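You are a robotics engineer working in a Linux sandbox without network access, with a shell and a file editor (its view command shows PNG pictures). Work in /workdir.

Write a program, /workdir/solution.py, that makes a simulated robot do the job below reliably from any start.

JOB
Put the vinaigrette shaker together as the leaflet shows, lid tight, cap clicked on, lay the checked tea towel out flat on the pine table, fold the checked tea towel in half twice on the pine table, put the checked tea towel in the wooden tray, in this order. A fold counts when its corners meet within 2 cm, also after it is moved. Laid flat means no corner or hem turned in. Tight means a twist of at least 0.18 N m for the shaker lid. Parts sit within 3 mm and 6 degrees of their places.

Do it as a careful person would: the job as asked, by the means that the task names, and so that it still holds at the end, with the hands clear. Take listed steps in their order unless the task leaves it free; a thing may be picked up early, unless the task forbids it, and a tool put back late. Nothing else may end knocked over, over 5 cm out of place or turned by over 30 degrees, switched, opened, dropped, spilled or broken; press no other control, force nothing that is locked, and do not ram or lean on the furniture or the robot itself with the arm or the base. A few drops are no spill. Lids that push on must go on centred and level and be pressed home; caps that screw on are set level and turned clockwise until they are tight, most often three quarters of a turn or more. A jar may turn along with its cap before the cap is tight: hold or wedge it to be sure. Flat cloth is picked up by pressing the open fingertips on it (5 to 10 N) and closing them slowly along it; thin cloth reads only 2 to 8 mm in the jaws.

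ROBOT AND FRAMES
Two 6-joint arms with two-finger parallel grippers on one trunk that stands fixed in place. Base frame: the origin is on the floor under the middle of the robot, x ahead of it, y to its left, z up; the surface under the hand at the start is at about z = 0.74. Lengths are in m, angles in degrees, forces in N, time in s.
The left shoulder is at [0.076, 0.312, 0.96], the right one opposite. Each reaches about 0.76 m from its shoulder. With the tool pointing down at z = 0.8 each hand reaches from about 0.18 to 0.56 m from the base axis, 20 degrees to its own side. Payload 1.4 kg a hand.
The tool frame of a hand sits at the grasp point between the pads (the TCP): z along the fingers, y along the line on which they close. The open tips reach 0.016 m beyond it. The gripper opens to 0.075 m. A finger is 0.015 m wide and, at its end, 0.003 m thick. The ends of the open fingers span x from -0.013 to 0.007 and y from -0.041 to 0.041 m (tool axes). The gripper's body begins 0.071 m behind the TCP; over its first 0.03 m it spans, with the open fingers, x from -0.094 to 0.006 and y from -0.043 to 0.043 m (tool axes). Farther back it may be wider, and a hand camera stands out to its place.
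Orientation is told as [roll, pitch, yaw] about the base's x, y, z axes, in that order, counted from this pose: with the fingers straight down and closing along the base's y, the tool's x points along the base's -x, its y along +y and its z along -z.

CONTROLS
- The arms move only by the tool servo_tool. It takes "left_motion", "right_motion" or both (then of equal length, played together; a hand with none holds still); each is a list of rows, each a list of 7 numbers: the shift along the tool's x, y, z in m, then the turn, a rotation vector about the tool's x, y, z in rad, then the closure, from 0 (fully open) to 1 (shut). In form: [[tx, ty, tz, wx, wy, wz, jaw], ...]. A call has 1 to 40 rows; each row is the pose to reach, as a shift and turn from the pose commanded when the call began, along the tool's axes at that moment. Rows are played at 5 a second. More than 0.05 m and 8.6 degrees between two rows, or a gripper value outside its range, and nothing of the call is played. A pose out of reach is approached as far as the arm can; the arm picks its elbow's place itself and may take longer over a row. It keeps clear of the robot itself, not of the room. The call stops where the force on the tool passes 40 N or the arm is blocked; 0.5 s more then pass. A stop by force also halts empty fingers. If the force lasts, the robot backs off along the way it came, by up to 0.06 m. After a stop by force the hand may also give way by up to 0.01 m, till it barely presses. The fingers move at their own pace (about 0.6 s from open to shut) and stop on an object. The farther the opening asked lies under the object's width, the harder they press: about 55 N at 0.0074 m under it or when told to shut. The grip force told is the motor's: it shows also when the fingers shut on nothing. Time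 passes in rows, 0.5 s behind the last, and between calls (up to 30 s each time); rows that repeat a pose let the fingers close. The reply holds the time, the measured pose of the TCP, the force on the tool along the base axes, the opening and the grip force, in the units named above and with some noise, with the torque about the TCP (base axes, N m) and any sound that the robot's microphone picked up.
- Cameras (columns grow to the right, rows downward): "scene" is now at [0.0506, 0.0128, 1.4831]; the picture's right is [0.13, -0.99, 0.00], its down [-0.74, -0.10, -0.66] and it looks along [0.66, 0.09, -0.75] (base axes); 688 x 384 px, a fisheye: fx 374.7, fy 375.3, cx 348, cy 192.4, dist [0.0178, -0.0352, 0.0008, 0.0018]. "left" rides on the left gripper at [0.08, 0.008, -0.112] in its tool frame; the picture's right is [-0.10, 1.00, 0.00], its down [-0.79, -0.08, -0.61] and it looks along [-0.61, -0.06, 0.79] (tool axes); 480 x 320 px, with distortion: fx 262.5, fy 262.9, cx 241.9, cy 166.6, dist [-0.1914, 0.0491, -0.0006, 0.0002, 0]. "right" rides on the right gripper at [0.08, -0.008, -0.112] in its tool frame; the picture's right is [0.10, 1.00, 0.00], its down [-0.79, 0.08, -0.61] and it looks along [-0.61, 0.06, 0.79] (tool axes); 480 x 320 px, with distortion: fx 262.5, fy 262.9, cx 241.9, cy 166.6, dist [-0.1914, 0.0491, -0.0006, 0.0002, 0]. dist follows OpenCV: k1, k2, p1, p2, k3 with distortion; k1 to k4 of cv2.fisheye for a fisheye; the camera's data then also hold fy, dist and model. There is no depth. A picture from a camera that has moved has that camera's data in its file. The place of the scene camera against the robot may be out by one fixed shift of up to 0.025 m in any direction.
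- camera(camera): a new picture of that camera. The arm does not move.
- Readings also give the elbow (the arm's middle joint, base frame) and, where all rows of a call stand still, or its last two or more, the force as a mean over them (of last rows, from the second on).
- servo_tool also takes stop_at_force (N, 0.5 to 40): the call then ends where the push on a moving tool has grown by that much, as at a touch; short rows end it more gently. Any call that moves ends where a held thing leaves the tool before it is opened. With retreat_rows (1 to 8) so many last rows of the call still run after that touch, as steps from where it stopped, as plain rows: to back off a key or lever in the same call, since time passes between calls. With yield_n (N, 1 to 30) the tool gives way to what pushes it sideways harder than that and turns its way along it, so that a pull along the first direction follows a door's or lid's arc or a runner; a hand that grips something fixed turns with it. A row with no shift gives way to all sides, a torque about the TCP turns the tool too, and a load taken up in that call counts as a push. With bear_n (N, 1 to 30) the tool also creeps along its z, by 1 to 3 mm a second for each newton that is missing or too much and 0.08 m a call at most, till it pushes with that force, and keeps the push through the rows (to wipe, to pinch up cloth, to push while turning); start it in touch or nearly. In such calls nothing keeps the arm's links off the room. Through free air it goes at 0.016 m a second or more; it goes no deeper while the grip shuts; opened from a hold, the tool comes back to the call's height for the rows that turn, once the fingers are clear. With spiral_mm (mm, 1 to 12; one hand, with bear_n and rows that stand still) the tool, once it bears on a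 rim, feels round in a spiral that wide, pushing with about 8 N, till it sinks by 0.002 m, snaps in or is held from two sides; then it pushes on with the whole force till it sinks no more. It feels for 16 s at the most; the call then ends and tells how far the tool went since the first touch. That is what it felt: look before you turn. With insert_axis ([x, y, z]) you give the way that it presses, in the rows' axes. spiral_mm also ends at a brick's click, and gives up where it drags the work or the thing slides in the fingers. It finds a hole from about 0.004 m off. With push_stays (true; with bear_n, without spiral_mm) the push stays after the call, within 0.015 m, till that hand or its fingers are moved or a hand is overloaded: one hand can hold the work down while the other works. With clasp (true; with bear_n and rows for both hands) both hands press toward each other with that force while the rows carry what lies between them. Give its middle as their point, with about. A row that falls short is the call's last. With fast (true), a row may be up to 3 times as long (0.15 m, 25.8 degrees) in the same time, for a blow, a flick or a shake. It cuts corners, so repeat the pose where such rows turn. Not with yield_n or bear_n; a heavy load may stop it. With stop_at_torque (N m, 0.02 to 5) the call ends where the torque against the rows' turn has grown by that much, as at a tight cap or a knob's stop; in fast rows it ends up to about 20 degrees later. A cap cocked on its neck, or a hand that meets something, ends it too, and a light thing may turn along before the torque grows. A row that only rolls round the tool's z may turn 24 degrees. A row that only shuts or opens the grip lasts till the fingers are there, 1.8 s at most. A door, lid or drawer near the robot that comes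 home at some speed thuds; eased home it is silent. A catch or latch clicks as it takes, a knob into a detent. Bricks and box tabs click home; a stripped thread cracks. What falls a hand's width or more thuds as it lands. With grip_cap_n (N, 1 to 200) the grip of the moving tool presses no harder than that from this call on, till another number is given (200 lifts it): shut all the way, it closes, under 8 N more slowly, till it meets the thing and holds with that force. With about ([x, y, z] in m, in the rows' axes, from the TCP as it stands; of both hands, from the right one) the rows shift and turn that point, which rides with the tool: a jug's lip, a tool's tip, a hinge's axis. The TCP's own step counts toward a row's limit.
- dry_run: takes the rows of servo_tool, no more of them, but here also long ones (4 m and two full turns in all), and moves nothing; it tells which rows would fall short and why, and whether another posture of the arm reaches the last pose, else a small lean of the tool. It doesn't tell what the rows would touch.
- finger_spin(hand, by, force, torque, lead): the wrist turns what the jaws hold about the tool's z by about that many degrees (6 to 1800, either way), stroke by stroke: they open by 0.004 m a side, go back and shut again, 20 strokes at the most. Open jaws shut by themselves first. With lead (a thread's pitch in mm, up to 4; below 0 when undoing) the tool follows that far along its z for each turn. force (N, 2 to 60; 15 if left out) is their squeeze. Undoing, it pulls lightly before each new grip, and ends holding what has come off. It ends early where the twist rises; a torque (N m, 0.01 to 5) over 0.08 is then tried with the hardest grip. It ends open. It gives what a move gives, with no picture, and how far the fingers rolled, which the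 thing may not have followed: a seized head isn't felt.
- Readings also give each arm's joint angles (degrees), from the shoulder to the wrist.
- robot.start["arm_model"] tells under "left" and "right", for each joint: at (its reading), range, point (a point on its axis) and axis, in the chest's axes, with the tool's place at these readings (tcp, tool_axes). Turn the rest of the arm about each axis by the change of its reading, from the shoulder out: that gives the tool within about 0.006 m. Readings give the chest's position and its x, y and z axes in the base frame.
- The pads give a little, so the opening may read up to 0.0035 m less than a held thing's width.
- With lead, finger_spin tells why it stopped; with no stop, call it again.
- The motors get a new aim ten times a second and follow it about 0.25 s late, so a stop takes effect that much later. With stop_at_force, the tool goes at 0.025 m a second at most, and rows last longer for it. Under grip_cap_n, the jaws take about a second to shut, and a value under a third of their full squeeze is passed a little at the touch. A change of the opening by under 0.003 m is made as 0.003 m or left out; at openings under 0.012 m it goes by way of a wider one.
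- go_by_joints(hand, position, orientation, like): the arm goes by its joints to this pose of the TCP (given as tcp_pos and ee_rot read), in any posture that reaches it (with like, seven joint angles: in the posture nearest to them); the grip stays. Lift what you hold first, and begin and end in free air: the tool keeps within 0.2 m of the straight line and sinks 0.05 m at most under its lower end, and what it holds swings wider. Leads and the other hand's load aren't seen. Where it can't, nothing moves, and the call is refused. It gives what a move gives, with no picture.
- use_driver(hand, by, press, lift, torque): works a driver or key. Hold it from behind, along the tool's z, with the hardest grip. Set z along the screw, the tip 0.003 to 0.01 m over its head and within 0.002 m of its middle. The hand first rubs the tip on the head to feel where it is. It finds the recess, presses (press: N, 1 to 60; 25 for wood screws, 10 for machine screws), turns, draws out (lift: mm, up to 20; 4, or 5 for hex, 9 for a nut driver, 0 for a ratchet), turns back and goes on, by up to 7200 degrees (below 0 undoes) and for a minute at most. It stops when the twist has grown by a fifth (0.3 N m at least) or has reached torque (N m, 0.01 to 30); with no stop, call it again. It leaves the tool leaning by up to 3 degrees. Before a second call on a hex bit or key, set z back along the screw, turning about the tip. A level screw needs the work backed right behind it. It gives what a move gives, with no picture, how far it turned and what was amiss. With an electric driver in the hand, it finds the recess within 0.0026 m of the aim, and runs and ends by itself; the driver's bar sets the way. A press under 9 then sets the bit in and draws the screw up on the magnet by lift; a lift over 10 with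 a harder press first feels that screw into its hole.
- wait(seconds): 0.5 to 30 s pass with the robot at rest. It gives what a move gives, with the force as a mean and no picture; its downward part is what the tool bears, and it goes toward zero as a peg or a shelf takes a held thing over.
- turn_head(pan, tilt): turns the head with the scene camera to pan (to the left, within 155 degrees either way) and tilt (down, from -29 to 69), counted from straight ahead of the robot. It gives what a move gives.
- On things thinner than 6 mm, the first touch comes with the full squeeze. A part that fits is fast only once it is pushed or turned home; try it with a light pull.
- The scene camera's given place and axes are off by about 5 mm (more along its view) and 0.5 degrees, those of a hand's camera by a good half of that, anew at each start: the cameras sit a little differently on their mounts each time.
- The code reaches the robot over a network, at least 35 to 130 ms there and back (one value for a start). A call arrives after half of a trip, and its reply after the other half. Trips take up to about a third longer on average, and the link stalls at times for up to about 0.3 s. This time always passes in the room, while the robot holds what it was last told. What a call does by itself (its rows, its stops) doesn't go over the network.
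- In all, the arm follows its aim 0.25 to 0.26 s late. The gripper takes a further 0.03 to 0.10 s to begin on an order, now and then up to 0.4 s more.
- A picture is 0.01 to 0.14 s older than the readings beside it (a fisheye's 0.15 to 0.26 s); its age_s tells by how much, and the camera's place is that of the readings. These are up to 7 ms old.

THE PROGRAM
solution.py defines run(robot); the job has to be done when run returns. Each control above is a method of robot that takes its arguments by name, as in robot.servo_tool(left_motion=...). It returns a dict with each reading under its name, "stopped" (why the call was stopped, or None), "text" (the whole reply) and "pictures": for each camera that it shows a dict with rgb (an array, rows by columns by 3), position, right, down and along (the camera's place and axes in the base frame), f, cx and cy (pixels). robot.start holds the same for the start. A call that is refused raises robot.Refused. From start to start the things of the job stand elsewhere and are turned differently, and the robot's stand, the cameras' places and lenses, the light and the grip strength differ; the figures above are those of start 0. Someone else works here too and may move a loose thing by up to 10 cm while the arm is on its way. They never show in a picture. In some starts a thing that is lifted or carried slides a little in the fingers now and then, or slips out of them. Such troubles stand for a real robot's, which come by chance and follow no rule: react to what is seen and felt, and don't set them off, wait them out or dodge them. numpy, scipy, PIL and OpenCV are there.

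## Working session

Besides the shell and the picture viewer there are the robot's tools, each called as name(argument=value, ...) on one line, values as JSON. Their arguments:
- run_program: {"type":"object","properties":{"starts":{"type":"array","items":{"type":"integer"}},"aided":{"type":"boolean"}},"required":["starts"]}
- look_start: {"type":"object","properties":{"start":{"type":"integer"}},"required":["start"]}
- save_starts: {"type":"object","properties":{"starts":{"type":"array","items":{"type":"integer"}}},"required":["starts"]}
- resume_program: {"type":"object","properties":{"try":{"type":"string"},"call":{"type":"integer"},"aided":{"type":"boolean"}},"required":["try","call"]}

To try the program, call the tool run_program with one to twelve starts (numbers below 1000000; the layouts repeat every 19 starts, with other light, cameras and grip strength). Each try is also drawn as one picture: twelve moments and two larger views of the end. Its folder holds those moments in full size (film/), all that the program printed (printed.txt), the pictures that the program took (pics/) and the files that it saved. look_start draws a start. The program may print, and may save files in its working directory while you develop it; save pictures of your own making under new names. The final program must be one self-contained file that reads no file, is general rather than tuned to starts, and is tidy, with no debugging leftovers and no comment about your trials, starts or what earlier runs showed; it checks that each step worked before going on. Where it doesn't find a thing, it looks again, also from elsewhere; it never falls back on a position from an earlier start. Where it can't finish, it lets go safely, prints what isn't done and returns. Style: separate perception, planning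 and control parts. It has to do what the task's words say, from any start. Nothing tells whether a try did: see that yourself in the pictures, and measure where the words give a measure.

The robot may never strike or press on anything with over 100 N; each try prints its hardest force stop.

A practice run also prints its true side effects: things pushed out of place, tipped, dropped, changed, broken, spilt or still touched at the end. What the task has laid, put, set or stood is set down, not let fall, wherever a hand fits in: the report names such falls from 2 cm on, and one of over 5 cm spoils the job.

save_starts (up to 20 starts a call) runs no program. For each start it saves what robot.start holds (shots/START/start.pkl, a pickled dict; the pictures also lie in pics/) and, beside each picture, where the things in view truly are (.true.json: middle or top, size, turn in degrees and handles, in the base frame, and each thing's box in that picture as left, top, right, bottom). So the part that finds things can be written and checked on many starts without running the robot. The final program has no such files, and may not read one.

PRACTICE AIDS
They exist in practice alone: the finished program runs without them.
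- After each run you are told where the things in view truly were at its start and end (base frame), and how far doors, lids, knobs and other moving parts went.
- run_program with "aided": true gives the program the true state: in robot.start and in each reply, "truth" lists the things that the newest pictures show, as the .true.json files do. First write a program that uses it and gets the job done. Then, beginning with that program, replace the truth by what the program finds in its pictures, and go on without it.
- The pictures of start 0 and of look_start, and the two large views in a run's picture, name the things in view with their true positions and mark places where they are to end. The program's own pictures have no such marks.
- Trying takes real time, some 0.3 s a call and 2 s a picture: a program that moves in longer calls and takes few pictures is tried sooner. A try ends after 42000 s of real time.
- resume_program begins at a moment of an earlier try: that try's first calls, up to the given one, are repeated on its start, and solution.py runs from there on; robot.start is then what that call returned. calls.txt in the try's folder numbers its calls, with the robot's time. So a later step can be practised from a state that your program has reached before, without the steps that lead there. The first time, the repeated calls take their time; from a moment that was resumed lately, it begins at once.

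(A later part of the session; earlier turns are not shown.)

```bash
cd /workdir/dev && cat dry.py fake.py env.py dbg.py build.py
```

```text
"""dry.py LIB CLASS 'body' RUN:CHECKPOINT : runs a body on a kinematic robot that always sees the checkpoint's scene picture"""
from fake import *
run,cp=sys.argv[4].split(':'); run=glob.glob(f'/workdir/runs/{run}*')[0].split('/')[-1]
rig=FakeRig(run,cp); layout,parts=rig.extra[:2]; job=getattr(sol_dev,sys.argv[2])(rig,layout,parts.values()); L,R=rig.arms; sol_dev.PARTS[0]=parts
rig.view=[v for v in rig.L['views'] if v.fisheye and v.call<=rig.L['states'][cp][0]][-1]; sol_dev.TRUTH.update(rig.view.truth); rig.room=job.room
g=vars(sol_dev); g.update(job=job,rig=rig,L=L,R=R); exec(open(sys.argv[1]).read(),g); exec(sys.argv[3],g); print('rows',rig.rows)
"""A kinematic stand-in that replays one scene picture, to catch plain errors in motion code."""
from env import *
class FakeRig(Rig):
    def __init__(s,run,cp='cal'):
        s.L=load_log(run); st=unplain(pickle.loads(s.L['states'][cp][1])); s.arms,s.scene_error,s.extra=st; s.left,s.right=s.arms; s.sounds=[]; s.rows=0; sol_dev.RIG[0]=s; s.views=[]; s.room=None; s.worst=1
    def _servo(s,arms,motions,options):
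        s.rows+=len(next(iter(motions.values())))
        for a in arms: a.q=a.goal.copy(); a.opening=max(a.gap,0.002); a.force=-a.load*1.2
        return False
    def play(s,tracks,**o):
        if s.room:
            for a,steps in tracks.items():
                for st in steps:
                    P=a.chain.true_pose(st.q,a.errors); c=s.room.distance(P.to_base(gripper_points(st.gap)))
                    if c<0.005: print('  close',a.name,P.p,round(c,3)); break
        return Rig.play(s,tracks,**o)
    def look(s,arm=None): return s.view
def body_gap(arm,q): return body_gaps(arm.chain.balls(q)).min()
def guard_play(s,tracks,**o):
    n=len(next(iter(tracks.values()))); g=[arm_gap(s.arms,{a:a.chain.true_pose(tracks[a][k].q,a.errors) for a in tracks}) for k in range(n)]; b=[body_gap(a,st.q) for a in tracks for st in tracks[a]]
    if min(g)<0.028 or min(b)<0.003: print('  guard',round(min(g),3),np.argmin(g),n,round(min(b),3),[tracks[a][-1] and a.chain.forward(tracks[a][-1].q).p for a in tracks])
    return _play(s,tracks,**o)
_play=FakeRig.play; FakeRig.play=guard_play
import sys; sys.path.insert(0,'/workdir/dev')
import build, mont, glob, json
open('/tmp/sol_dev.py','w').write(build.source(True)); sys.path.insert(0,'/tmp')
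from sol_dev import *
import sol_dev
def show(ims,cols=2,scale=1.0,out='/workdir/view/a.png'): mont.mont([np.ascontiguousarray(i) for i in ims],out,cols,scale)

import pickle, time, zlib, base64, traceback
np.set_printoptions(precision=3, suppress=True, linewidth=200)
LOG = {'calls': [], 'views': [], 'lines': [], 'states': {}, 'data': []}
TRUTH = {}
CALL0 = [0]
def ncall(): return CALL0[0] + len(LOG['calls'])
def trace(*a, level=1):
    s = f'[{ncall()}] ' + ' '.join(f'{x:.4g}' if isinstance(x, (float, np.floating)) else str(x).replace('np.float64', '') for x in a)
    LOG['lines'].append(s)
    if level == 0: print(s)
    if level == 2 and a[0] != 'settle': LOG['lines'].pop()
def trace_view(v): v.call = ncall(); v.truth = dict(TRUTH); LOG['views'].append(v)
def keep(name, *a): LOG['data'].append((ncall(), name, a))
KNOWN = {h + x for h in ('left', 'right') for x in ['_tcp_pos', '_ee_rot', '_force', '_torque', '_opening', '_grip_force', '_joint angles', '_elbow', '_mean force', " joints allow a turn about the tool's z of"]} | {'time', 'chest position', 'chest axes', 'head pan, tilt'}
class Spy:
    def __init__(s, robot):
        s.robot = robot; s.start = robot.start; s.Refused = robot.Refused; s.note(robot.start); s.t0 = time.time()
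    def note(s, r):
        for t in r.get('truth') or []: TRUTH[t['name']] = t
    def __getattr__(s, name):
        def f(**a):
            r = getattr(s.robot, name)(**a); s.note(r)
            LOG['calls'].append((name, a, {k: v for k, v in r.items() if k != 'pictures'}))
            extra = [l for l in r['text'].split('\n') if l.split(':')[0] not in KNOWN and not l.startswith('stops so far')]
            if extra and name != 'camera': trace('   >', ' | '.join(extra)[:300])
            return r
        return f
def plain(o):
    if isinstance(o, Kind): return ("@kind", o.name)
    if isinstance(o, (Pose, View, Slab, Arm, Chain)) or hasattr(o, '__dataclass_fields__') or type(o).__name__ in ('Scene', 'World', 'Layout'):
        return ('@', type(o).__name__, {k: plain(v) for k, v in o.__dict__.items()})
    if isinstance(o, dict): return {plain(k) if isinstance(k, Kind) else k: plain(v) for k, v in o.items()}
    if isinstance(o, list): return [plain(v) for v in o]
    if isinstance(o, tuple): return tuple(plain(v) for v in o)
    return o
def unplain(o):
    if isinstance(o, tuple) and len(o) == 2 and isinstance(o[0], str) and o[0] == "@kind": return KINDS[o[1]]
    if isinstance(o, tuple) and len(o) == 3 and isinstance(o[0], str) and o[0] == '@':
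        x = object.__new__(globals()[o[1]]); x.__dict__.update({k: unplain(v) for k, v in o[2].items()}); return x
    if isinstance(o, dict): return {unplain(k): unplain(v) for k, v in o.items()}
    if isinstance(o, list): return [unplain(v) for v in o]
    if isinstance(o, tuple): return tuple(unplain(v) for v in o)
    return o
def checkpoint(name, rig, extra=None):
    LOG['states'][name] = (ncall(), pickle.dumps(plain((rig.arms, rig.scene_error, extra)))); trace('checkpoint', name)
def restore(robot, blob):
    n, s = pickle.loads(zlib.decompress(base64.b64decode(blob))); CALL0[0] = LOG['call0'] = n
    rig = object.__new__(Rig); rig.robot = robot; rig.sounds = []
    rig.arms, rig.scene_error, extra = unplain(pickle.loads(s)); rig.left, rig.right = rig.arms; RIG[0] = rig
    return rig, extra
def save_log(robot):
    open('trace.txt', 'w').write('\n'.join(LOG['lines']) + '\n')
    views, LOG['views'] = LOG['views'], []
    for k in range(0, len(views), 40): pickle.dump(plain(views[k:k + 40]), open(f'views{k // 40:03}.pkl', 'wb'))
    pickle.dump(plain(LOG), open('log.pkl', 'wb')); print('real', round(time.time() - robot.t0), 'calls', ncall())
def debug_run(robot, body):
    robot = Spy(robot)
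    try: body(robot)
    except Exception: trace(traceback.format_exc()[-350:], level=0)
    finally: save_log(robot)
def load_log(name, views=True):
    import glob
    log = unplain(pickle.load(open(f'/workdir/runs/{name}/log.pkl', 'rb')))
    for f in sorted(glob.glob(f'/workdir/runs/{name}/views*.pkl')) * views: log['views'] += unplain(pickle.load(open(f, 'rb')))
    return log

TNAMES = {'shaker': 'shaker lid', 'bottle with the strainer': 'strainer insert', 'bottle': 'vinaigrette shaker', 'strainer': 'strainer insert', 'lid': 'shaker lid', 'cap': 'spout cap'}
def verdict(part):
    t = TRUTH.get(TNAMES[part.kind.name])
    return '' if not t else f"err {(((part.at(0.122) if part.kind is SHAKER else part.at(0.119) if part.kind is OPEN_SHAKER else part.middle) - t['centre']) * 1000).round(1)} t{part.tilt:.0f}/{t['tilt']}"
def truths(*names):
    return ' '.join(f"{n}{TRUTH[TNAMES[n]]['centre']}t{TRUTH[TNAMES[n]]['tilt']}y{TRUTH[TNAMES[n]]['yaw']:.0f}" for n in names or list(TNAMES)[2:] if TNAMES[n] in TRUTH)
KINDS = {k.name: k for k in (BOTTLE, STRAINER, LID, CAP, SHAKER, OPEN_SHAKER)}
def towel_truth(corner=None):
    t = TRUTH.get('checked tea towel')
    if not t: return ''
    c = np.array(t['own_corners'])
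    if corner is None: return f"open {t['lies_open']} top {t['top_z']} " + ' '.join(str(x) for x in c)
    k = norm((c - corner.tip)[:, :2]).argmin()
    return f'c{k} err {((corner.tip - c[k]) * 1000).round(0)}'
def towel_held(arm):
    RIG[0].look(arm); t = TRUTH.get('checked tea towel')
    if not t: return ''
    d = np.array(t['own_corners']) - arm.pose.to_base(TIPS); k = norm(d).argmin()
    return f'holds c{k} at {(d[k] * 1000).round(0)}'
RIG = [None]
def C(): return np.array(TRUTH['checked tea towel']['own_corners']) if 'checked tea towel' in TRUTH else np.zeros((4,3))
def mm(v): return (np.asarray(v)*1000).round(0).astype(int).tolist()
def near_truth(p,r=0.06): return {k:mm(d) for k,d in enumerate(C()-p) if norm(d)<r}
def gaps():
    c=C(); t=TRUTH.get('checked tea towel',{}); return 'c1-c0',mm(c[1]-c[0]),'c2-c3',mm(c[2]-c[3]),'c3-c0',mm(c[3]-c[0]),'max',round(1000*norm(c[:,None]-c).max()),round(1000*norm((c[:,None]-c)[...,:2]).max()),'open',t.get('lies_open'),'top',t.get('top_z')
def spy(name,*arms):
    for a in arms or [None]: RIG[0].look(a)
    trace(name,mm(C()-(0,0,TABLE)),[(mm(a.pose.to_base(TIPS)-a.target.to_base(TIPS)),near_truth(a.pose.to_base(TIPS),0.08)) for a in arms if a])
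def sides():
    c=C(); return 'sides',mm(norm(c-np.roll(c,-1,0))),'diag',mm(norm(c[:2]-c[2:])),'open',TRUTH.get('checked tea towel',{}).get('lies_open'),'top',TRUTH.get('checked tea towel',{}).get('top_z')
def uv(way):
    c=C(); k=np.argmax(c[:,2]); return 'uv',mm((c-c[k])@np.array([heading(way),heading(way+90)]).T),'z',mm(c[:,2]-TABLE),'max',mm(norm(c[:,None]-c).max())
PARTS=[{}]
def mark(name,job): checkpoint(name,job.rig,(job.layout,PARTS[0],{a.name:g for a,g in job.grips.items()}))
def resume(robot,cls):
    rig,(layout,parts,*extra)=restore(robot,BLOBS[min(BLOBS,key=lambda t:abs(t-robot.start['time']))]); PARTS[0]=parts; job=cls(rig,layout,parts.values())
    if extra and isinstance(extra[0],dict): job.grips={getattr(rig,n):g for n,g in extra[0].items()}
    return job
def other(job,cls): return cls(job.rig,job.layout,PARTS[0].values())
"""build.py final | build.py EXPERIMENT.py [try checkpoint]"""
import sys, glob, pickle, zlib, base64
def source(debug):
    s = ''.join(open(f).read() for f in sorted(glob.glob('/workdir/dev/src/*.py')))
    if debug: return s + open('/workdir/dev/dbg.py').read()
    return ''.join(l for l in s.splitlines(True) if '#DBG' not in l)
if __name__ == '__main__':
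    if sys.argv[1] == 'final': s = source(False)
    else:
        s = source(True)
        if len(sys.argv) > 2:
            blobs = {}
            for item in sys.argv[2:]:
                run, name = item.split(':'); run = glob.glob(f'/workdir/runs/{run}*')[0]; log = pickle.load(open(f'{run}/log.pkl', 'rb')); st = log['states'][name]
                first = log.get('call0', 0); t = [c[2]['time'] for c in log['calls'][:st[0] - first] if 'time' in c[2]][-1]
                blobs[t] = base64.b64encode(zlib.compress(pickle.dumps(st))); print('resume', run.split('/')[-1], 'call', st[0], 't', t)
            s += f'\nBLOBS = {blobs!r}\n'
        s += '\n' + open(sys.argv[1]).read() + '\ndef run(robot): debug_run(robot, body)\n'
    compile(s, 'solution.py', 'exec'); open('/workdir/solution.py', 'w').write(s)
```

```bash
cd /workdir/dev && python3 build.py y3.py && (time python3 dry.py y3.py Spreader 'job.smooth(Sheet(job.survey(),0))' 108_start134:aflat) 2>&1 | tail -15; python3 dry.py y3.py Folder 'order(); F1(job,Sheet(job.survey(),0))' 108_start134:aflat 2>&1 | tail -15; python3 dry.py y3.py Folder 'order(); F2(job,Sheet(job.survey(),0))' 108_start134:afold1 2>&1 | tail -15
```

```text
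rows 154

real	0m2.945s
user	0m2.768s
sys	0m0.177s
[0] fold1 0.056 4 [358, 503] [481 14] [491 27] z [1 2 5 1]
[0] iron1 [358, 503] [481 14] [491 27] z [1 2 5 1]
rows 632
[0] fold2 12 0.012 3 0.05 [359, 249] [[-3 -10] [314 154] [314 146]] z [11 18 1 1] max 357
[0] iron2 [359, 249] [[-3 -10] [314 154] [314 146]] z [11 18 1 1] max 357
[0] pat2 [359, 249] [[-3 -10] [314 154] [314 146]] z [11 18 1 1] max 357
rows 566
```

```bash
cd /workdir/dev && cat a5.py; cat a3.py; grep -h checkpoint ../runs/108_start134/trace.txt | tr '\n' ' '
```

```text
from env import *
import pickle
D=[d for d in unplain(pickle.load(open('/tmp/shown108.pkl','rb'))) if d['word']=='shown' and norm(np.subtract(*d['tips']))>0.5]
for d in D:
    v=d['view']; cloth=Cloth(v,d['layout']); l,r=d['tips']; side=int(d['line'].split()[2])
    if side<0: continue
    u=unit((l-r)[:2]); n=np.array([-u[1],u[0]]); mid=(l+r)[:2]/2
    P=(cloth.checks-mid)@np.array([u,n]).T; out=[]
    for hi in (0.06,0.09,0.12):
        Q=P[(abs(P[:,0])<0.13)&(P[:,1]<hi)]
        pr=cKDTree(Q).query_pairs(0.052,output_type='ndarray') if len(Q) else np.zeros((0,2),int); st=Q[pr[:,1]]-Q[pr[:,0]]
        st=st[(abs(st[:,0])>0.015)&(abs(st[:,0])<0.043)&(abs(st[:,1])>0.008)]
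        a,b=(abs(st[np.sign(st.prod(1))==s,1]) for s in (1,-1)); out.append(f'{len(a)},{len(b)} {np.median(a)*1000:.0f}/{np.median(b)*1000:.0f}')
    res=d['nxt'][-1].split(); res=res[4] if res[1]=='laid' and any('] hang' in x for x in d['nxt']) else '-'
    print(d['run'][9:],d['call'],out,[' '.join(x.split()[2:6:3]) for x in d['nxt'] if '] third' in x],res)
"""collect shown / laid views of a batch into a small pickle"""
from env import *
import glob,pickle
out=[]
for d in sorted(glob.glob(f'/workdir/runs/{sys.argv[1]}_*')):
    r=d.split('/')[-1]; L=load_log(r)
    st=next(iter(L['states'].values())); arms,err,(layout,*_)=unplain(pickle.loads(st[1]))
    for i,l in enumerate(L['lines']):
        w=l.split()
        if len(w)>1 and w[1] in ('shown','laid','trailed','fold1','fold2'):
            n=int(w[0][1:-1]); v=[v for v in L['views'] if v.fisheye and v.call<=n][-1]
            rep=[c[2] for c in L['calls'][:n] if 'left_tcp_pos' in c[2]][-1]
            for a in arms: a.read(rep)
            nxt=[]
            for x in L['lines'][i+1:]:
                nxt.append(x)
                if x.split()[1:2] in (['laid'],['shown']): break
            v.__dict__.pop('_smooth',None)
            out.append(dict(run=r,call=n,word=w[1],line=l,view=v,layout=layout,tips=[a.pose.to_base(TIPS) for a in arms],nxt=nxt))
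pickle.dump(plain(out),open(f'/tmp/shown{sys.argv[1]}.pkl','wb')); print(len(out))
[61] checkpoint alaid0 [131] checkpoint alaid1 [175] checkpoint alaid2 [201] checkpoint alaid3 [201] checkpoint aflat [226] checkpoint aheld1 [240] checkpoint afold1 [256] checkpoint aheld2 [270] checkpoint afold2 [287] checkpoint aturned [311] checkpoint astowed [318] checkpoint blaid0 [368] checkpoint blaid1 [422] checkpoint blaid2 [502] checkpoint blaid3 [589] checkpoint blaid4 
```

```bash
cd /workdir/dev && cat > a5.py <<'E'
from env import *
import pickle
D=[d for d in unplain(pickle.load(open(f'/tmp/shown{sys.argv[1]}.pkl','rb'))) if d['word']=='shown' and norm(np.subtract(*d['tips']))>0.5]
for d in D:
    v=d['view']; cloth=Cloth(v,d['layout']); l,r=d['tips']; side=int(d['line'].split()[2])
    if side<0: continue
    u=upper_half(cloth,l,r)
    res=d['nxt'][-1].split(); res=res[4] if res[1]=='laid' and any('] hang' in x for x in d['nxt']) else '-'
    print(d['run'][9:],d['call'],u,LOG['lines'][-1:],[' '.join(x.split()[2:6:3]) for x in d['nxt'] if '] third' in x],res); LOG['lines'].clear()
E
python3 a5.py 108;  python3 dry.py y3.py Spreader 'print(job.lay_again(job.survey(),1)); park(rig); print(job.lay_again(job.survey(),-1))' 108_start134:aflat 2>&1 | tail -15
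```

```text
133 124 -1 ['[0] upper -32.74'] ['right 44'] 0.49
133 208 -1 ['[0] upper -23.32'] ['left 8', 'right 31'] 0.92
133 425 -1 ['[0] upper -28.12'] [] -
133 511 1 ['[0] upper 39.56'] ['right 10'] -
134 95 -1 ['[0] upper -29.81'] ['right 40'] 0.81
134 465 -1 ['[0] upper -41.61'] ['right 43'] 0.65
134 553 1 ['[0] upper 19.66'] ['right 13', 'left 33'] 0.92
135 261 0 [] ['left 7'] -
137 190 -1 ['[0] upper -9.637'] ['right 23', 'left 11'] 0.95
137 413 -1 ['[0] upper -10.54'] ['left 11'] -
139 229 -1 ['[0] upper -32.76'] ['left 6'] -
139 303 -1 ['[0] upper -15.62'] ['right 20'] 0.98
140 122 -1 ['[0] upper -6.136'] ['right 14'] 0.58
140 198 1 ['[0] upper 11.38'] ['left 28'] 0.78
140 438 0 ['[0] upper 2.102'] ['left 23', 'right 16'] 0.86
142 103 1 ['[0] upper 7.309'] ['left 31'] 0.97
142 495 1 ['[0] upper 14.47'] ['right 13'] 0.54
142 572 1 ['[0] upper 11.67'] [] -
145 196 -1 ['[0] upper -18.18'] ['right 26'] 0.93
145 347 -1 ['[0] upper -6.189'] ['left 15', 'right 20'] 0.87
145 491 -1 ['[0] upper -8.349'] ['left 14'] 0.51
146 124 1 ['[0] upper 13.43'] ['right 32'] 0.64
146 196 -1 ['[0] upper -36.88'] [] -
146 285 1 ['[0] upper 12.99'] ['right 22'] 0.49
146 376 1 ['[0] upper 14.94'] ['right 16'] 0.56
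146 451 1 ['[0] upper 9.783'] ['right 6', 'left 25'] 0.79
147 140 1 ['[0] upper 29.06'] ['left 22'] 0.62
147 241 1 ['[0] upper 14.54'] ['right 42', 'left 31'] 0.52
147 320 1 ['[0] upper 11.7'] ['left 29'] 0.97
149 128 1 ['[0] upper 31.13'] [] -
149 188 1 ['[0] upper 15.51'] ['right 11', 'left 30'] 0.95
149 438 1 ['[0] upper 14.18'] ['right 0.6'] -
149 493 1 ['[0] upper 5.049'] ['right 13', 'right 1.2'] 0.57
150 174 1 ['[0] upper 15.4'] ['right 40', 'left 37'] 0.49
150 244 1 ['[0] upper 13.59'] ['left 34'] 0.97
150 460 -1 ['[0] upper -44.05'] ['right 54'] 0.59
150 537 -1 ['[0] upper -10.85'] ['left 10', 'right 43'] 0.97
Traceback (most recent call last):
  File "/workdir/dev/dry.py", line 6, in <module>
    g=vars(sol_dev); g.update(job=job,rig=rig,L=L,R=R); exec(open(sys.argv[1]).read(),g); exec(sys.argv[3],g); print('rows',rig.rows)
                                                                                          ~~~~^^^^^^^^^^^^^^^
  File "<string>", line 1, in <module>
  File "/tmp/sol_dev.py", line 2946, in lay_again
    self.lay_out(each)
    ~~~~~~~~~~~~^^^^^^
  File "/tmp/sol_dev.py", line 2923, in lay_out
    span = self.stretch((way[0][0] + 0.05 * side, drop + 0.02), trailing)
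  File "/tmp/sol_dev.py", line 2854, in stretch
    raise Dropped("the towel does not come taut between the hands")
sol_dev.Dropped: the towel does not come taut between the hands
```

```bash
cd /workdir/dev && python3 dry.py y3.py Spreader 'Spreader.stretch=lambda s,*a:0.45
print(job.lay_again(job.survey(),1)); park(rig); print(job.lay_again(job.survey(),-1))' 108_start134:aflat 2>&1 | tail -15; python3 build.py y3.py
```

```text
1
1
rows 366
```

run_program(starts=[152,153,154,155,156,158,159,161,163,164,166,167], aided=true)

```text
start 152: the program ran to its end; ended at 752 s after 333 calls; force stops 0; side effects: none; picture: runs/109_start152/film.png
truly, at the start (base frame, m): vinaigrette shaker middle [0.379, 0.209, 0.807], turned 16.0 degrees; strainer insert middle [0.478, 0.251, 0.754], turned 120.0 degrees; shaker lid middle [0.338, 0.304, 0.766], turned -9.0 degrees; spout cap middle [0.278, 0.161, 0.753], turned -159.0 degrees; checked tea towel middle [0.366, -0.056, 0.764], its own corners [[0.399, -0.111, 0.741], [0.241, -0.029, 0.741], [0.31, -0.112, 0.751], [0.552, -0.01, 0.741]], 16% lying open; pine table top [0.535, -0.1, 0.74], turned -90.0 degrees; linen tray top [0.347, -0.467, 0.745], turned -91.0 degrees; prep board middle [0.355, 0.25, 0.743], turned -92.0 degrees; wooden tray middle [0.347, -0.467, 0.755], turned -91.0 degrees
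truly, at the end (base frame, m): vinaigrette shaker middle [0.373, 0.446, 0.8], turned 57.0 degrees; strainer insert middle [0.478, 0.251, 0.753], turned 120.0 degrees; shaker lid middle [0.338, 0.304, 0.766], turned -9.0 degrees; spout cap middle [0.208, 0.122, 0.748], turned -130.0 degrees; checked tea towel middle [0.28, -0.038, 0.751], its own corners [[0.318, -0.089, 0.745], [0.295, 0.25, 0.757], [0.399, 0.011, 0.748], [0.29, -0.307, 0.765]], 36% lying open; pine table top [0.535, -0.1, 0.74], turned -90.0 degrees; linen tray top [0.347, -0.467, 0.745], turned -91.0 degrees; wooden tray middle [0.347, -0.467, 0.755], turned -91.0 degrees; prep board middle [0.355, 0.25, 0.743], turned -92.0 degrees
While laying the towel out: the right hand has no hold on the towel.
While laying the towel out: the right hand has no hold on the towel.
real 3284 calls 333

start 153: the program ran to its end; ended at 1023 s after 428 calls; force stops 0; side effects: none; picture: runs/109_start153/film.png
truly, at the start (base frame, m): vinaigrette shaker middle [0.393, 0.081, 0.8], turned 98.0 degrees; strainer insert middle [0.446, 0.343, 0.754], turned -79.0 degrees; shaker lid middle [0.354, 0.296, 0.766], turned 171.0 degrees; spout cap middle [0.211, 0.14, 0.748], turned 157.0 degrees; checked tea towel middle [0.355, -0.118, 0.766], its own corners [[0.364, -0.182, 0.741], [0.237, -0.065, 0.741], [0.257, -0.157, 0.745], [0.544, -0.13, 0.741]], 17% lying open; pine table top [0.535, -0.1, 0.74], turned -90.0 degrees; linen tray top [0.325, -0.437, 0.745], turned -100.0 degrees; prep board middle [0.402, 0.265, 0.743], turned -97.0 degrees; wooden tray middle [0.325, -0.437, 0.755], turned -100.0 degrees
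truly, at the end (base frame, m): vinaigrette shaker middle [0.363, 0.45, 0.8], turned 152.0 degrees; strainer insert middle [0.446, 0.343, 0.754], turned -79.0 degrees; shaker lid middle [0.354, 0.296, 0.766], turned 171.0 degrees; spout cap middle [0.209, 0.141, 0.748], turned 158.0 degrees; checked tea towel middle [0.425, -0.07, 0.744], its own corners [[0.296, -0.121, 0.741], [0.283, -0.099, 0.741], [0.28, -0.102, 0.741], [0.294, -0.132, 0.741]], 28% lying open; pine table top [0.535, -0.1, 0.74], turned -90.0 degrees; linen tray top [0.325, -0.437, 0.745], turned -100.0 degrees; wooden tray middle [0.325, -0.437, 0.755], turned -100.0 degrees; prep board middle [0.402, 0.265, 0.743], turned -97.0 degrees
[297] flat 658 2 [5 13 16 1] [496 348 488 352] [606 601] 0.99
[346] fold1 0.056 1.5 [365, 248] [3 -2] [11 -8] z [1 1 1 4]
[364] iron1 [365, 248] [2 -3] [11 -8] z [1 1 1 4]
[406] fold2 20 0.006 3 0 [193, 249] [[-24 12] [-23 18] [-1 7]] z [4 1 1 1] max 30
[415] iron2 [196, 251] [[-30 17] [-31 21] [-7 11]] z [3 1 1 1] max 37
[424] pat2 [196, 251] [[-29 17] [-28 21] [-5 10]] z [1 1 1 1] max 35
real 4310 calls 428

start 154: the program ran to its end; ended at 682 s after 307 calls; force stops 0; side effects: none; picture: runs/109_start154/film.png
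truly, at the start (base frame, m): vinaigrette shaker middle [0.562, 0.237, 0.768], turned 83.0 degrees; strainer insert middle [0.364, 0.342, 0.754], turned 13.0 degrees; shaker lid middle [0.264, 0.346, 0.766], turned -23.0 degrees; spout cap middle [0.333, 0.216, 0.755], turned -74.0 degrees; checked tea towel middle [0.435, -0.066, 0.766], its own corners [[0.465, -0.125, 0.741], [0.314, -0.036, 0.741], [0.349, -0.123, 0.741], [0.614, -0.011, 0.741]], 16% lying open; pine table top [0.535, -0.05, 0.74], turned -90.0 degrees; linen tray top [0.325, -0.364, 0.745], turned -98.0 degrees; prep board middle [0.36, 0.299, 0.743], turned -93.0 degrees; wooden tray middle [0.325, -0.364, 0.755], turned -98.0 degrees
truly, at the end (base frame, m): vinaigrette shaker middle [0.331, 0.502, 0.8], turned 53.0 degrees; strainer insert middle [0.364, 0.342, 0.754], turned 13.0 degrees; shaker lid middle [0.265, 0.345, 0.766], turned -23.0 degrees; spout cap middle [0.454, 0.452, 0.748], turned -45.0 degrees; checked tea towel middle [0.441, -0.018, 0.756], its own corners [[0.418, -0.086, 0.762], [0.443, -0.085, 0.765], [0.402, 0.005, 0.741], [0.454, -0.169, 0.741]], 22% lying open; pine table top [0.535, -0.05, 0.74], turned -90.0 degrees; linen tray top [0.325, -0.364, 0.745], turned -98.0 degrees; wooden tray middle [0.325, -0.364, 0.755], turned -98.0 degrees; prep board middle [0.36, 0.299, 0.743], turned -93.0 degrees
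[281] flat 615 1 [2 16 8 1] [491 350 492 353] [604 604] 0.99
[296] TROUBLE the towel is not where it was take_across
real 2384 calls 307

start 155: the program ran to its end; ended at 830 s after 336 calls; force stops 0; side effects: none; picture: runs/109_start155/film.png
truly, at the start (base frame, m): vinaigrette shaker middle [0.383, 0.075, 0.8], turned 28.0 degrees; strainer insert middle [0.372, 0.317, 0.754], turned -95.0 degrees; shaker lid middle [0.294, 0.274, 0.766], turned 91.0 degrees; spout cap middle [0.286, 0.131, 0.748], turned -99.0 degrees; checked tea towel middle [0.397, -0.12, 0.766], its own corners [[0.423, -0.182, 0.741], [0.279, -0.088, 0.741], [0.319, -0.183, 0.746], [0.595, -0.111, 0.741]], 15% lying open; pine table top [0.535, -0.1, 0.74], turned -90.0 degrees; linen tray top [0.35, -0.468, 0.745], turned -90.0 degrees; prep board middle [0.355, 0.25, 0.743], turned -90.0 degrees; wooden tray middle [0.35, -0.468, 0.755], turned -90.0 degrees
truly, at the end (base frame, m): vinaigrette shaker middle [0.364, 0.45, 0.8], turned 88.0 degrees; strainer insert middle [0.372, 0.318, 0.754], turned -95.0 degrees; shaker lid middle [0.294, 0.275, 0.766], turned 91.0 degrees; spout cap middle [0.475, 0.389, 0.748], turned -24.0 degrees; checked tea towel middle [0.414, -0.084, 0.743], its own corners [[0.248, 0.153, 0.741], [0.254, -0.309, 0.761], [0.577, -0.337, 0.741], [0.571, 0.135, 0.741]], 93% lying open; pine table top [0.535, -0.1, 0.74], turned -90.0 degrees; linen tray top [0.35, -0.468, 0.745], turned -90.0 degrees; wooden tray middle [0.35, -0.468, 0.755], turned -90.0 degrees; prep board middle [0.354, 0.252, 0.743], turned -90.0 degrees
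While laying the towel out: the left hand has no hold on the towel.
real 3347 calls 336

start 156: the program ran to its end; ended at 838 s after 378 calls; force stops 0; side effects: none; picture: runs/109_start156/film.png
truly, at the start (base frame, m): vinaigrette shaker middle [0.57, 0.222, 0.767], turned 89.0 degrees; strainer insert middle [0.386, 0.317, 0.754], turned -179.0 degrees; shaker lid middle [0.357, 0.236, 0.766], turned 172.0 degrees; spout cap middle [0.298, 0.166, 0.755], turned 30.0 degrees; checked tea towel middle [0.369, -0.174, 0.766], its own corners [[0.394, -0.236, 0.741], [0.241, -0.13, 0.741], [0.279, -0.227, 0.749], [0.556, -0.156, 0.741]], 17% lying open; pine table top [0.535, -0.1, 0.74], turned -90.0 degrees; linen tray top [0.345, -0.468, 0.745], turned -90.0 degrees; prep board middle [0.355, 0.25, 0.743], turned -90.0 degrees; wooden tray middle [0.345, -0.468, 0.755], turned -90.0 degrees
truly, at the end (base frame, m): vinaigrette shaker middle [0.561, 0.244, 0.767], turned 86.0 degrees; strainer insert middle [0.389, 0.321, 0.754], turned 179.0 degrees; shaker lid middle [0.358, 0.241, 0.766], turned 170.0 degrees; spout cap middle [0.378, 0.454, 0.748], turned 125.0 degrees; checked tea towel middle [0.397, -0.073, 0.742], its own corners [[0.573, -0.317, 0.746], [0.572, 0.172, 0.747], [0.238, 0.177, 0.741], [0.251, -0.311, 0.744]], 93% lying open; pine table top [0.535, -0.1, 0.74], turned -90.0 degrees; linen tray top [0.345, -0.468, 0.745], turned -90.0 degrees; wooden tray middle [0.345, -0.468, 0.755], turned -90.0 degrees; prep board middle [0.356, 0.255, 0.743], turned -91.0 degrees
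real 3137 calls 378

start 158: the program ran to its end; ended at 998 s after 403 calls; force stops 0; side effects: none; picture: runs/109_start158/film.png
truly, at the start (base frame, m): vinaigrette shaker middle [0.508, 0.12, 0.767], turned 39.0 degrees; strainer insert middle [0.455, 0.32, 0.754], turned -33.0 degrees; shaker lid middle [0.29, 0.324, 0.766], turned -97.0 degrees; spout cap middle [0.221, 0.067, 0.748], turned 73.0 degrees; checked tea towel middle [0.35, -0.117, 0.767], its own corners [[0.371, -0.176, 0.741], [0.233, -0.066, 0.741], [0.272, -0.164, 0.75], [0.537, -0.089, 0.741]], 16% lying open; pine table top [0.535, -0.1, 0.74], turned -90.0 degrees; linen tray top [0.353, -0.488, 0.745], turned -108.0 degrees; prep board middle [0.346, 0.282, 0.743], turned -97.0 degrees; wooden tray middle [0.353, -0.488, 0.755], turned -108.0 degrees
truly, at the end (base frame, m): vinaigrette shaker middle [0.369, 0.454, 0.8], turned 134.0 degrees; strainer insert middle [0.455, 0.32, 0.754], turned -33.0 degrees; shaker lid middle [0.29, 0.324, 0.766], turned -97.0 degrees; spout cap middle [0.286, 0.454, 0.748], turned 137.0 degrees; checked tea towel middle [0.438, -0.108, 0.744], its own corners [[0.304, -0.16, 0.741], [0.298, -0.151, 0.741], [0.297, -0.156, 0.743], [0.308, -0.175, 0.745]], 27% lying open; pine table top [0.535, -0.1, 0.74], turned -90.0 degrees; linen tray top [0.353, -0.488, 0.745], turned -108.0 degrees; wooden tray middle [0.353, -0.488, 0.755], turned -108.0 degrees; prep board middle [0.346, 0.282, 0.743], turned -97.0 degrees
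[283] flat 651 2 [2 1 4 1] [496 356 494 354] [617 602] 0.98
[336] fold1 0.056 4 [365, 248] [4 9] [1 5] z [1 2 1 4]
[381] fold2 20 0.012 3 0.05 [187, 249] [[-17 7] [-17 11] [-7 8]] z [5 2 1 1] max 21
[390] iron2 [189, 251] [[-21 9] [-23 13] [-13 9]] z [5 4 1 1] max 27
[399] pat2 [189, 251] [[-20 9] [-22 14] [-12 10]] z [5 3 1 1] max 26
real 3808 calls 403

start 159: the program ran to its end; ended at 864 s after 331 calls; force stops 0; side effects: none; picture: runs/109_start159/film.png
truly, at the start (base frame, m): vinaigrette shaker middle [0.412, 0.199, 0.807], turned 68.0 degrees; strainer insert middle [0.397, 0.331, 0.754], turned -109.0 degrees; shaker lid middle [0.308, 0.271, 0.766], turned 86.0 degrees; spout cap middle [0.28, 0.192, 0.753], turned -58.0 degrees; checked tea towel middle [0.34, -0.112, 0.767], its own corners [[0.363, -0.172, 0.741], [0.219, -0.064, 0.741], [0.258, -0.163, 0.745], [0.501, -0.062, 0.741]], 16% lying open; pine table top [0.535, -0.1, 0.74], turned -90.0 degrees; linen tray top [0.331, -0.417, 0.745], turned -102.0 degrees; prep board middle [0.312, 0.282, 0.743], turned -100.0 degrees; wooden tray middle [0.331, -0.417, 0.755], turned -102.0 degrees
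truly, at the end (base frame, m): vinaigrette shaker middle [0.346, 0.449, 0.8], turned 108.0 degrees; strainer insert middle [0.397, 0.331, 0.754], turned -109.0 degrees; shaker lid middle [0.315, 0.288, 0.766], turned 83.0 degrees; spout cap middle [0.242, 0.142, 0.753], turned 121.0 degrees; checked tea towel middle [0.438, -0.058, 0.744], its own corners [[0.294, -0.105, 0.748], [0.296, -0.104, 0.741], [0.299, -0.095, 0.741], [0.313, -0.115, 0.742]], 27% lying open; pine table top [0.535, -0.1, 0.74], turned -90.0 degrees; linen tray top [0.331, -0.417, 0.745], turned -102.0 degrees; wooden tray middle [0.331, -0.417, 0.755], turned -102.0 degrees; prep board middle [0.312, 0.282, 0.743], turned -100.0 degrees
[214] flat 529 1 [6 13 1 1] [495 353 492 357] [609 606] 1.0
[269] fold1 0.056 1.5 [364, 249] [0 -7] [5 -6] z [1 5 1 2]
[308] fold2 20 0.012 3 0 [187, 252] [[1 2] [-1 10] [22 2]] z [8 1 1 2] max 24
[318] iron2 [187, 252] [[1 2] [-2 11] [22 3]] z [8 1 1 2] max 25
[327] pat2 [187, 252] [[1 2] [-2 11] [21 3]] z [8 1 1 2] max 24
real 3762 calls 331

start 161: the program ran to its end; ended at 846 s after 371 calls; force stops 0; side effects: none; picture: runs/109_start161/film.png
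truly, at the start (base frame, m): vinaigrette shaker middle [0.513, 0.185, 0.8], turned -138.0 degrees; strainer insert middle [0.443, 0.354, 0.754], turned 168.0 degrees; shaker lid middle [0.257, 0.418, 0.765], turned -116.0 degrees; spout cap middle [0.306, 0.14, 0.748], turned -28.0 degrees; checked tea towel middle [0.383, -0.037, 0.763], its own corners [[0.408, -0.098, 0.741], [0.269, 0.015, 0.741], [0.307, -0.087, 0.75], [0.577, -0.024, 0.741]], 17% lying open; pine table top [0.535, 0.0, 0.74], turned -90.0 degrees; linen tray top [0.328, -0.369, 0.745], turned -92.0 degrees; prep board middle [0.355, 0.339, 0.743], turned -97.0 degrees; wooden tray middle [0.328, -0.369, 0.755], turned -92.0 degrees
truly, at the end (base frame, m): vinaigrette shaker middle [0.33, 0.534, 0.8], turned -8.0 degrees; strainer insert middle [0.446, 0.357, 0.754], turned 164.0 degrees; shaker lid middle [0.258, 0.437, 0.765], turned -110.0 degrees; spout cap middle [0.438, 0.479, 0.748], turned 41.0 degrees; checked tea towel middle [0.364, 0.007, 0.744], its own corners [[0.579, -0.207, 0.747], [0.316, 0.076, 0.743], [0.239, 0.262, 0.746], [0.233, -0.234, 0.741]], 69% lying open; pine table top [0.535, 0.0, 0.74], turned -90.0 degrees; linen tray top [0.328, -0.369, 0.745], turned -92.0 degrees; wooden tray middle [0.328, -0.369, 0.755], turned -92.0 degrees; prep board middle [0.359, 0.349, 0.743], turned -102.0 degrees
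While laying the towel out: the right hand has no hold on the towel.
real 3405 calls 371

start 163: the program ran to its end; ended at 1006 s after 428 calls; force stops 0; side effects: none; picture: runs/109_start163/film.png
truly, at the start (base frame, m): vinaigrette shaker middle [0.38, 0.198, 0.807], turned 29.0 degrees; strainer insert middle [0.457, 0.336, 0.753], turned 102.0 degrees; shaker lid middle [0.321, 0.326, 0.766], turned 98.0 degrees; spout cap middle [0.302, 0.161, 0.755], turned 169.0 degrees; checked tea towel middle [0.365, -0.093, 0.767], its own corners [[0.377, -0.157, 0.741], [0.25, -0.033, 0.741], [0.262, -0.141, 0.741], [0.549, -0.107, 0.741]], 16% lying open; pine table top [0.535, -0.1, 0.74], turned -90.0 degrees; linen tray top [0.321, -0.473, 0.745], turned -95.0 degrees; prep board middle [0.355, 0.248, 0.743], turned -86.0 degrees
truly, at the end (base frame, m): vinaigrette shaker middle [0.39, 0.455, 0.8], turned 70.0 degrees; strainer insert middle [0.457, 0.336, 0.753], turned 102.0 degrees; shaker lid middle [0.321, 0.326, 0.766], turned 98.0 degrees; spout cap middle [0.285, 0.449, 0.748], turned -26.0 degrees; checked tea towel middle [0.413, -0.081, 0.742], its own corners [[0.232, -0.328, 0.741], [0.24, 0.164, 0.748], [0.589, 0.17, 0.742], [0.577, -0.317, 0.753]], 97% lying open; pine table top [0.535, -0.1, 0.74], turned -90.0 degrees; linen tray top [0.322, -0.482, 0.745], turned -93.0 degrees; wooden tray middle [0.322, -0.482, 0.755], turned -93.0 degrees; prep board middle [0.355, 0.248, 0.743], turned -86.0 degrees
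real 3973 calls 428

start 164: the program ran to its end; ended at 722 s after 332 calls; force stops 0; side effects: none; picture: runs/109_start164/film.png
truly, at the start (base frame, m): vinaigrette shaker middle [0.509, 0.074, 0.767], turned -155.0 degrees; strainer insert middle [0.448, 0.303, 0.754], turned 159.0 degrees; shaker lid middle [0.282, 0.337, 0.766], turned -8.0 degrees; spout cap middle [0.346, 0.157, 0.753], turned 35.0 degrees; checked tea towel middle [0.399, -0.081, 0.766], its own corners [[0.431, -0.139, 0.741], [0.279, -0.05, 0.741], [0.314, -0.144, 0.741], [0.57, -0.023, 0.741]], 16% lying open; pine table top [0.535, -0.1, 0.74], turned -90.0 degrees; linen tray top [0.352, -0.455, 0.745], turned -83.0 degrees; prep board middle [0.36, 0.251, 0.743], turned -91.0 degrees; wooden tray middle [0.352, -0.455, 0.755], turned -83.0 degrees
truly, at the end (base frame, m): vinaigrette shaker middle [0.371, 0.446, 0.8], turned -140.0 degrees; strainer insert middle [0.453, 0.307, 0.754], turned 154.0 degrees; shaker lid middle [0.29, 0.356, 0.766], turned -13.0 degrees; spout cap middle [0.28, 0.451, 0.748], turned -110.0 degrees; checked tea towel middle [0.394, 0.018, 0.749], its own corners [[0.455, -0.19, 0.745], [0.193, 0.153, 0.768], [0.529, 0.223, 0.741], [0.288, -0.031, 0.743]], 52% lying open; pine table top [0.535, -0.1, 0.74], turned -90.0 degrees; linen tray top [0.352, -0.455, 0.745], turned -83.0 degrees; wooden tray middle [0.352, -0.455, 0.755], turned -83.0 degrees; prep board middle [0.36, 0.265, 0.743], turned -97.0 degrees
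While laying the towel out: the left hand has no hold on the towel.
real 2698 calls 332

start 166: the program ran to its end; ended at 942 s after 408 calls; force stops 0; side effects: none; picture: runs/109_start166/film.png
truly, at the start (base frame, m): vinaigrette shaker middle [0.465, 0.147, 0.807], turned 35.0 degrees; strainer insert middle [0.414, 0.263, 0.754], turned -36.0 degrees; shaker lid middle [0.304, 0.223, 0.766], turned -93.0 degrees; spout cap middle [0.31, 0.013, 0.748], turned -18.0 degrees; checked tea towel middle [0.363, -0.129, 0.768], its own corners [[0.392, -0.19, 0.741], [0.242, -0.096, 0.741], [0.293, -0.183, 0.745], [0.542, -0.084, 0.741]], 16% lying open; pine table top [0.535, -0.15, 0.74], turned -90.0 degrees; linen tray top [0.32, -0.508, 0.745], turned -90.0 degrees; prep board middle [0.362, 0.185, 0.743], turned -93.0 degrees; wooden tray middle [0.32, -0.508, 0.755], turned -90.0 degrees
truly, at the end (base frame, m): vinaigrette shaker middle [0.384, 0.397, 0.8], turned 70.0 degrees; strainer insert middle [0.414, 0.263, 0.754], turned -36.0 degrees; shaker lid middle [0.304, 0.223, 0.766], turned -93.0 degrees; spout cap middle [0.473, 0.388, 0.748], turned 62.0 degrees; checked tea towel middle [0.44, -0.152, 0.75], its own corners [[0.425, -0.31, 0.741], [0.437, -0.301, 0.741], [0.403, 0.011, 0.741], [0.392, 0.009, 0.742]], 28% lying open; pine table top [0.535, -0.15, 0.74], turned -90.0 degrees; linen tray top [0.32, -0.508, 0.745], turned -90.0 degrees; wooden tray middle [0.32, -0.508, 0.755], turned -90.0 degrees; prep board middle [0.362, 0.185, 0.743], turned -93.0 degrees
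[335] flat 745 2 [4 1 1 1] [489 356 489 352] [609 597] 0.98
[337] TROUBLE a pose is out of the left arm's reach take_across
[366] flat 817 2 [5 1 1 1] [494 351 494 350] [612 600] 0.99
[401] TROUBLE the arm fell short of its way lay
real 3354 calls 408

start 167: the program ran to its end; ended at 939 s after 379 calls; force stops 0; side effects: none; picture: runs/109_start167/film.png
truly, at the start (base frame, m): vinaigrette shaker middle [0.51, 0.137, 0.8], turned -5.0 degrees; strainer insert middle [0.44, 0.343, 0.754], turned -102.0 degrees; shaker lid middle [0.313, 0.318, 0.766], turned -173.0 degrees; spout cap middle [0.289, 0.113, 0.748], turned 113.0 degrees; checked tea towel middle [0.403, -0.118, 0.764], its own corners [[0.426, -0.178, 0.741], [0.28, -0.075, 0.741], [0.32, -0.17, 0.75], [0.581, -0.079, 0.741]], 17% lying open; pine table top [0.535, -0.1, 0.74], turned -90.0 degrees; linen tray top [0.357, -0.484, 0.745], turned -79.0 degrees; prep board middle [0.344, 0.274, 0.743], turned -79.0 degrees; wooden tray middle [0.357, -0.484, 0.755], turned -79.0 degrees
truly, at the end (base frame, m): vinaigrette shaker middle [0.363, 0.45, 0.8], turned -65.0 degrees; strainer insert middle [0.44, 0.343, 0.754], turned -102.0 degrees; shaker lid middle [0.313, 0.318, 0.766], turned -173.0 degrees; spout cap middle [0.452, 0.451, 0.748], turned -163.0 degrees; checked tea towel middle [0.452, -0.065, 0.75], its own corners [[0.319, -0.161, 0.741], [0.43, -0.039, 0.741], [0.366, -0.009, 0.741], [0.313, -0.142, 0.741]], 28% lying open; pine table top [0.535, -0.1, 0.74], turned -90.0 degrees; linen tray top [0.357, -0.484, 0.745], turned -79.0 degrees; wooden tray middle [0.357, -0.484, 0.755], turned -79.0 degrees; prep board middle [0.344, 0.274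, 0.743], turned -79.0 degrees
[240] flat 526 2 [5 9 4 1] [493 349 495 353] [612 600] 0.99
[294] fold1 0.074 1.5 [363, 250] [1 -1] [9 -5] z [1 5 1 7]
[312] iron1 [363, 250] [1 -1] [8 -4] z [1 5 1 6]
[357] fold2 20 0.006 3 0.05 [215, 252] [[-33 140] [36 152] [15 -11]] z [1 1 1 1] max 165
[366] iron2 [215, 252] [[-34 140] [35 152] [14 -12]] z [1 1 1 1] max 165
[375] pat2 [215, 253] [[-33 139] [37 151] [16 -12]] z [1 1 1 1] max 165
real 3720 calls 379
```

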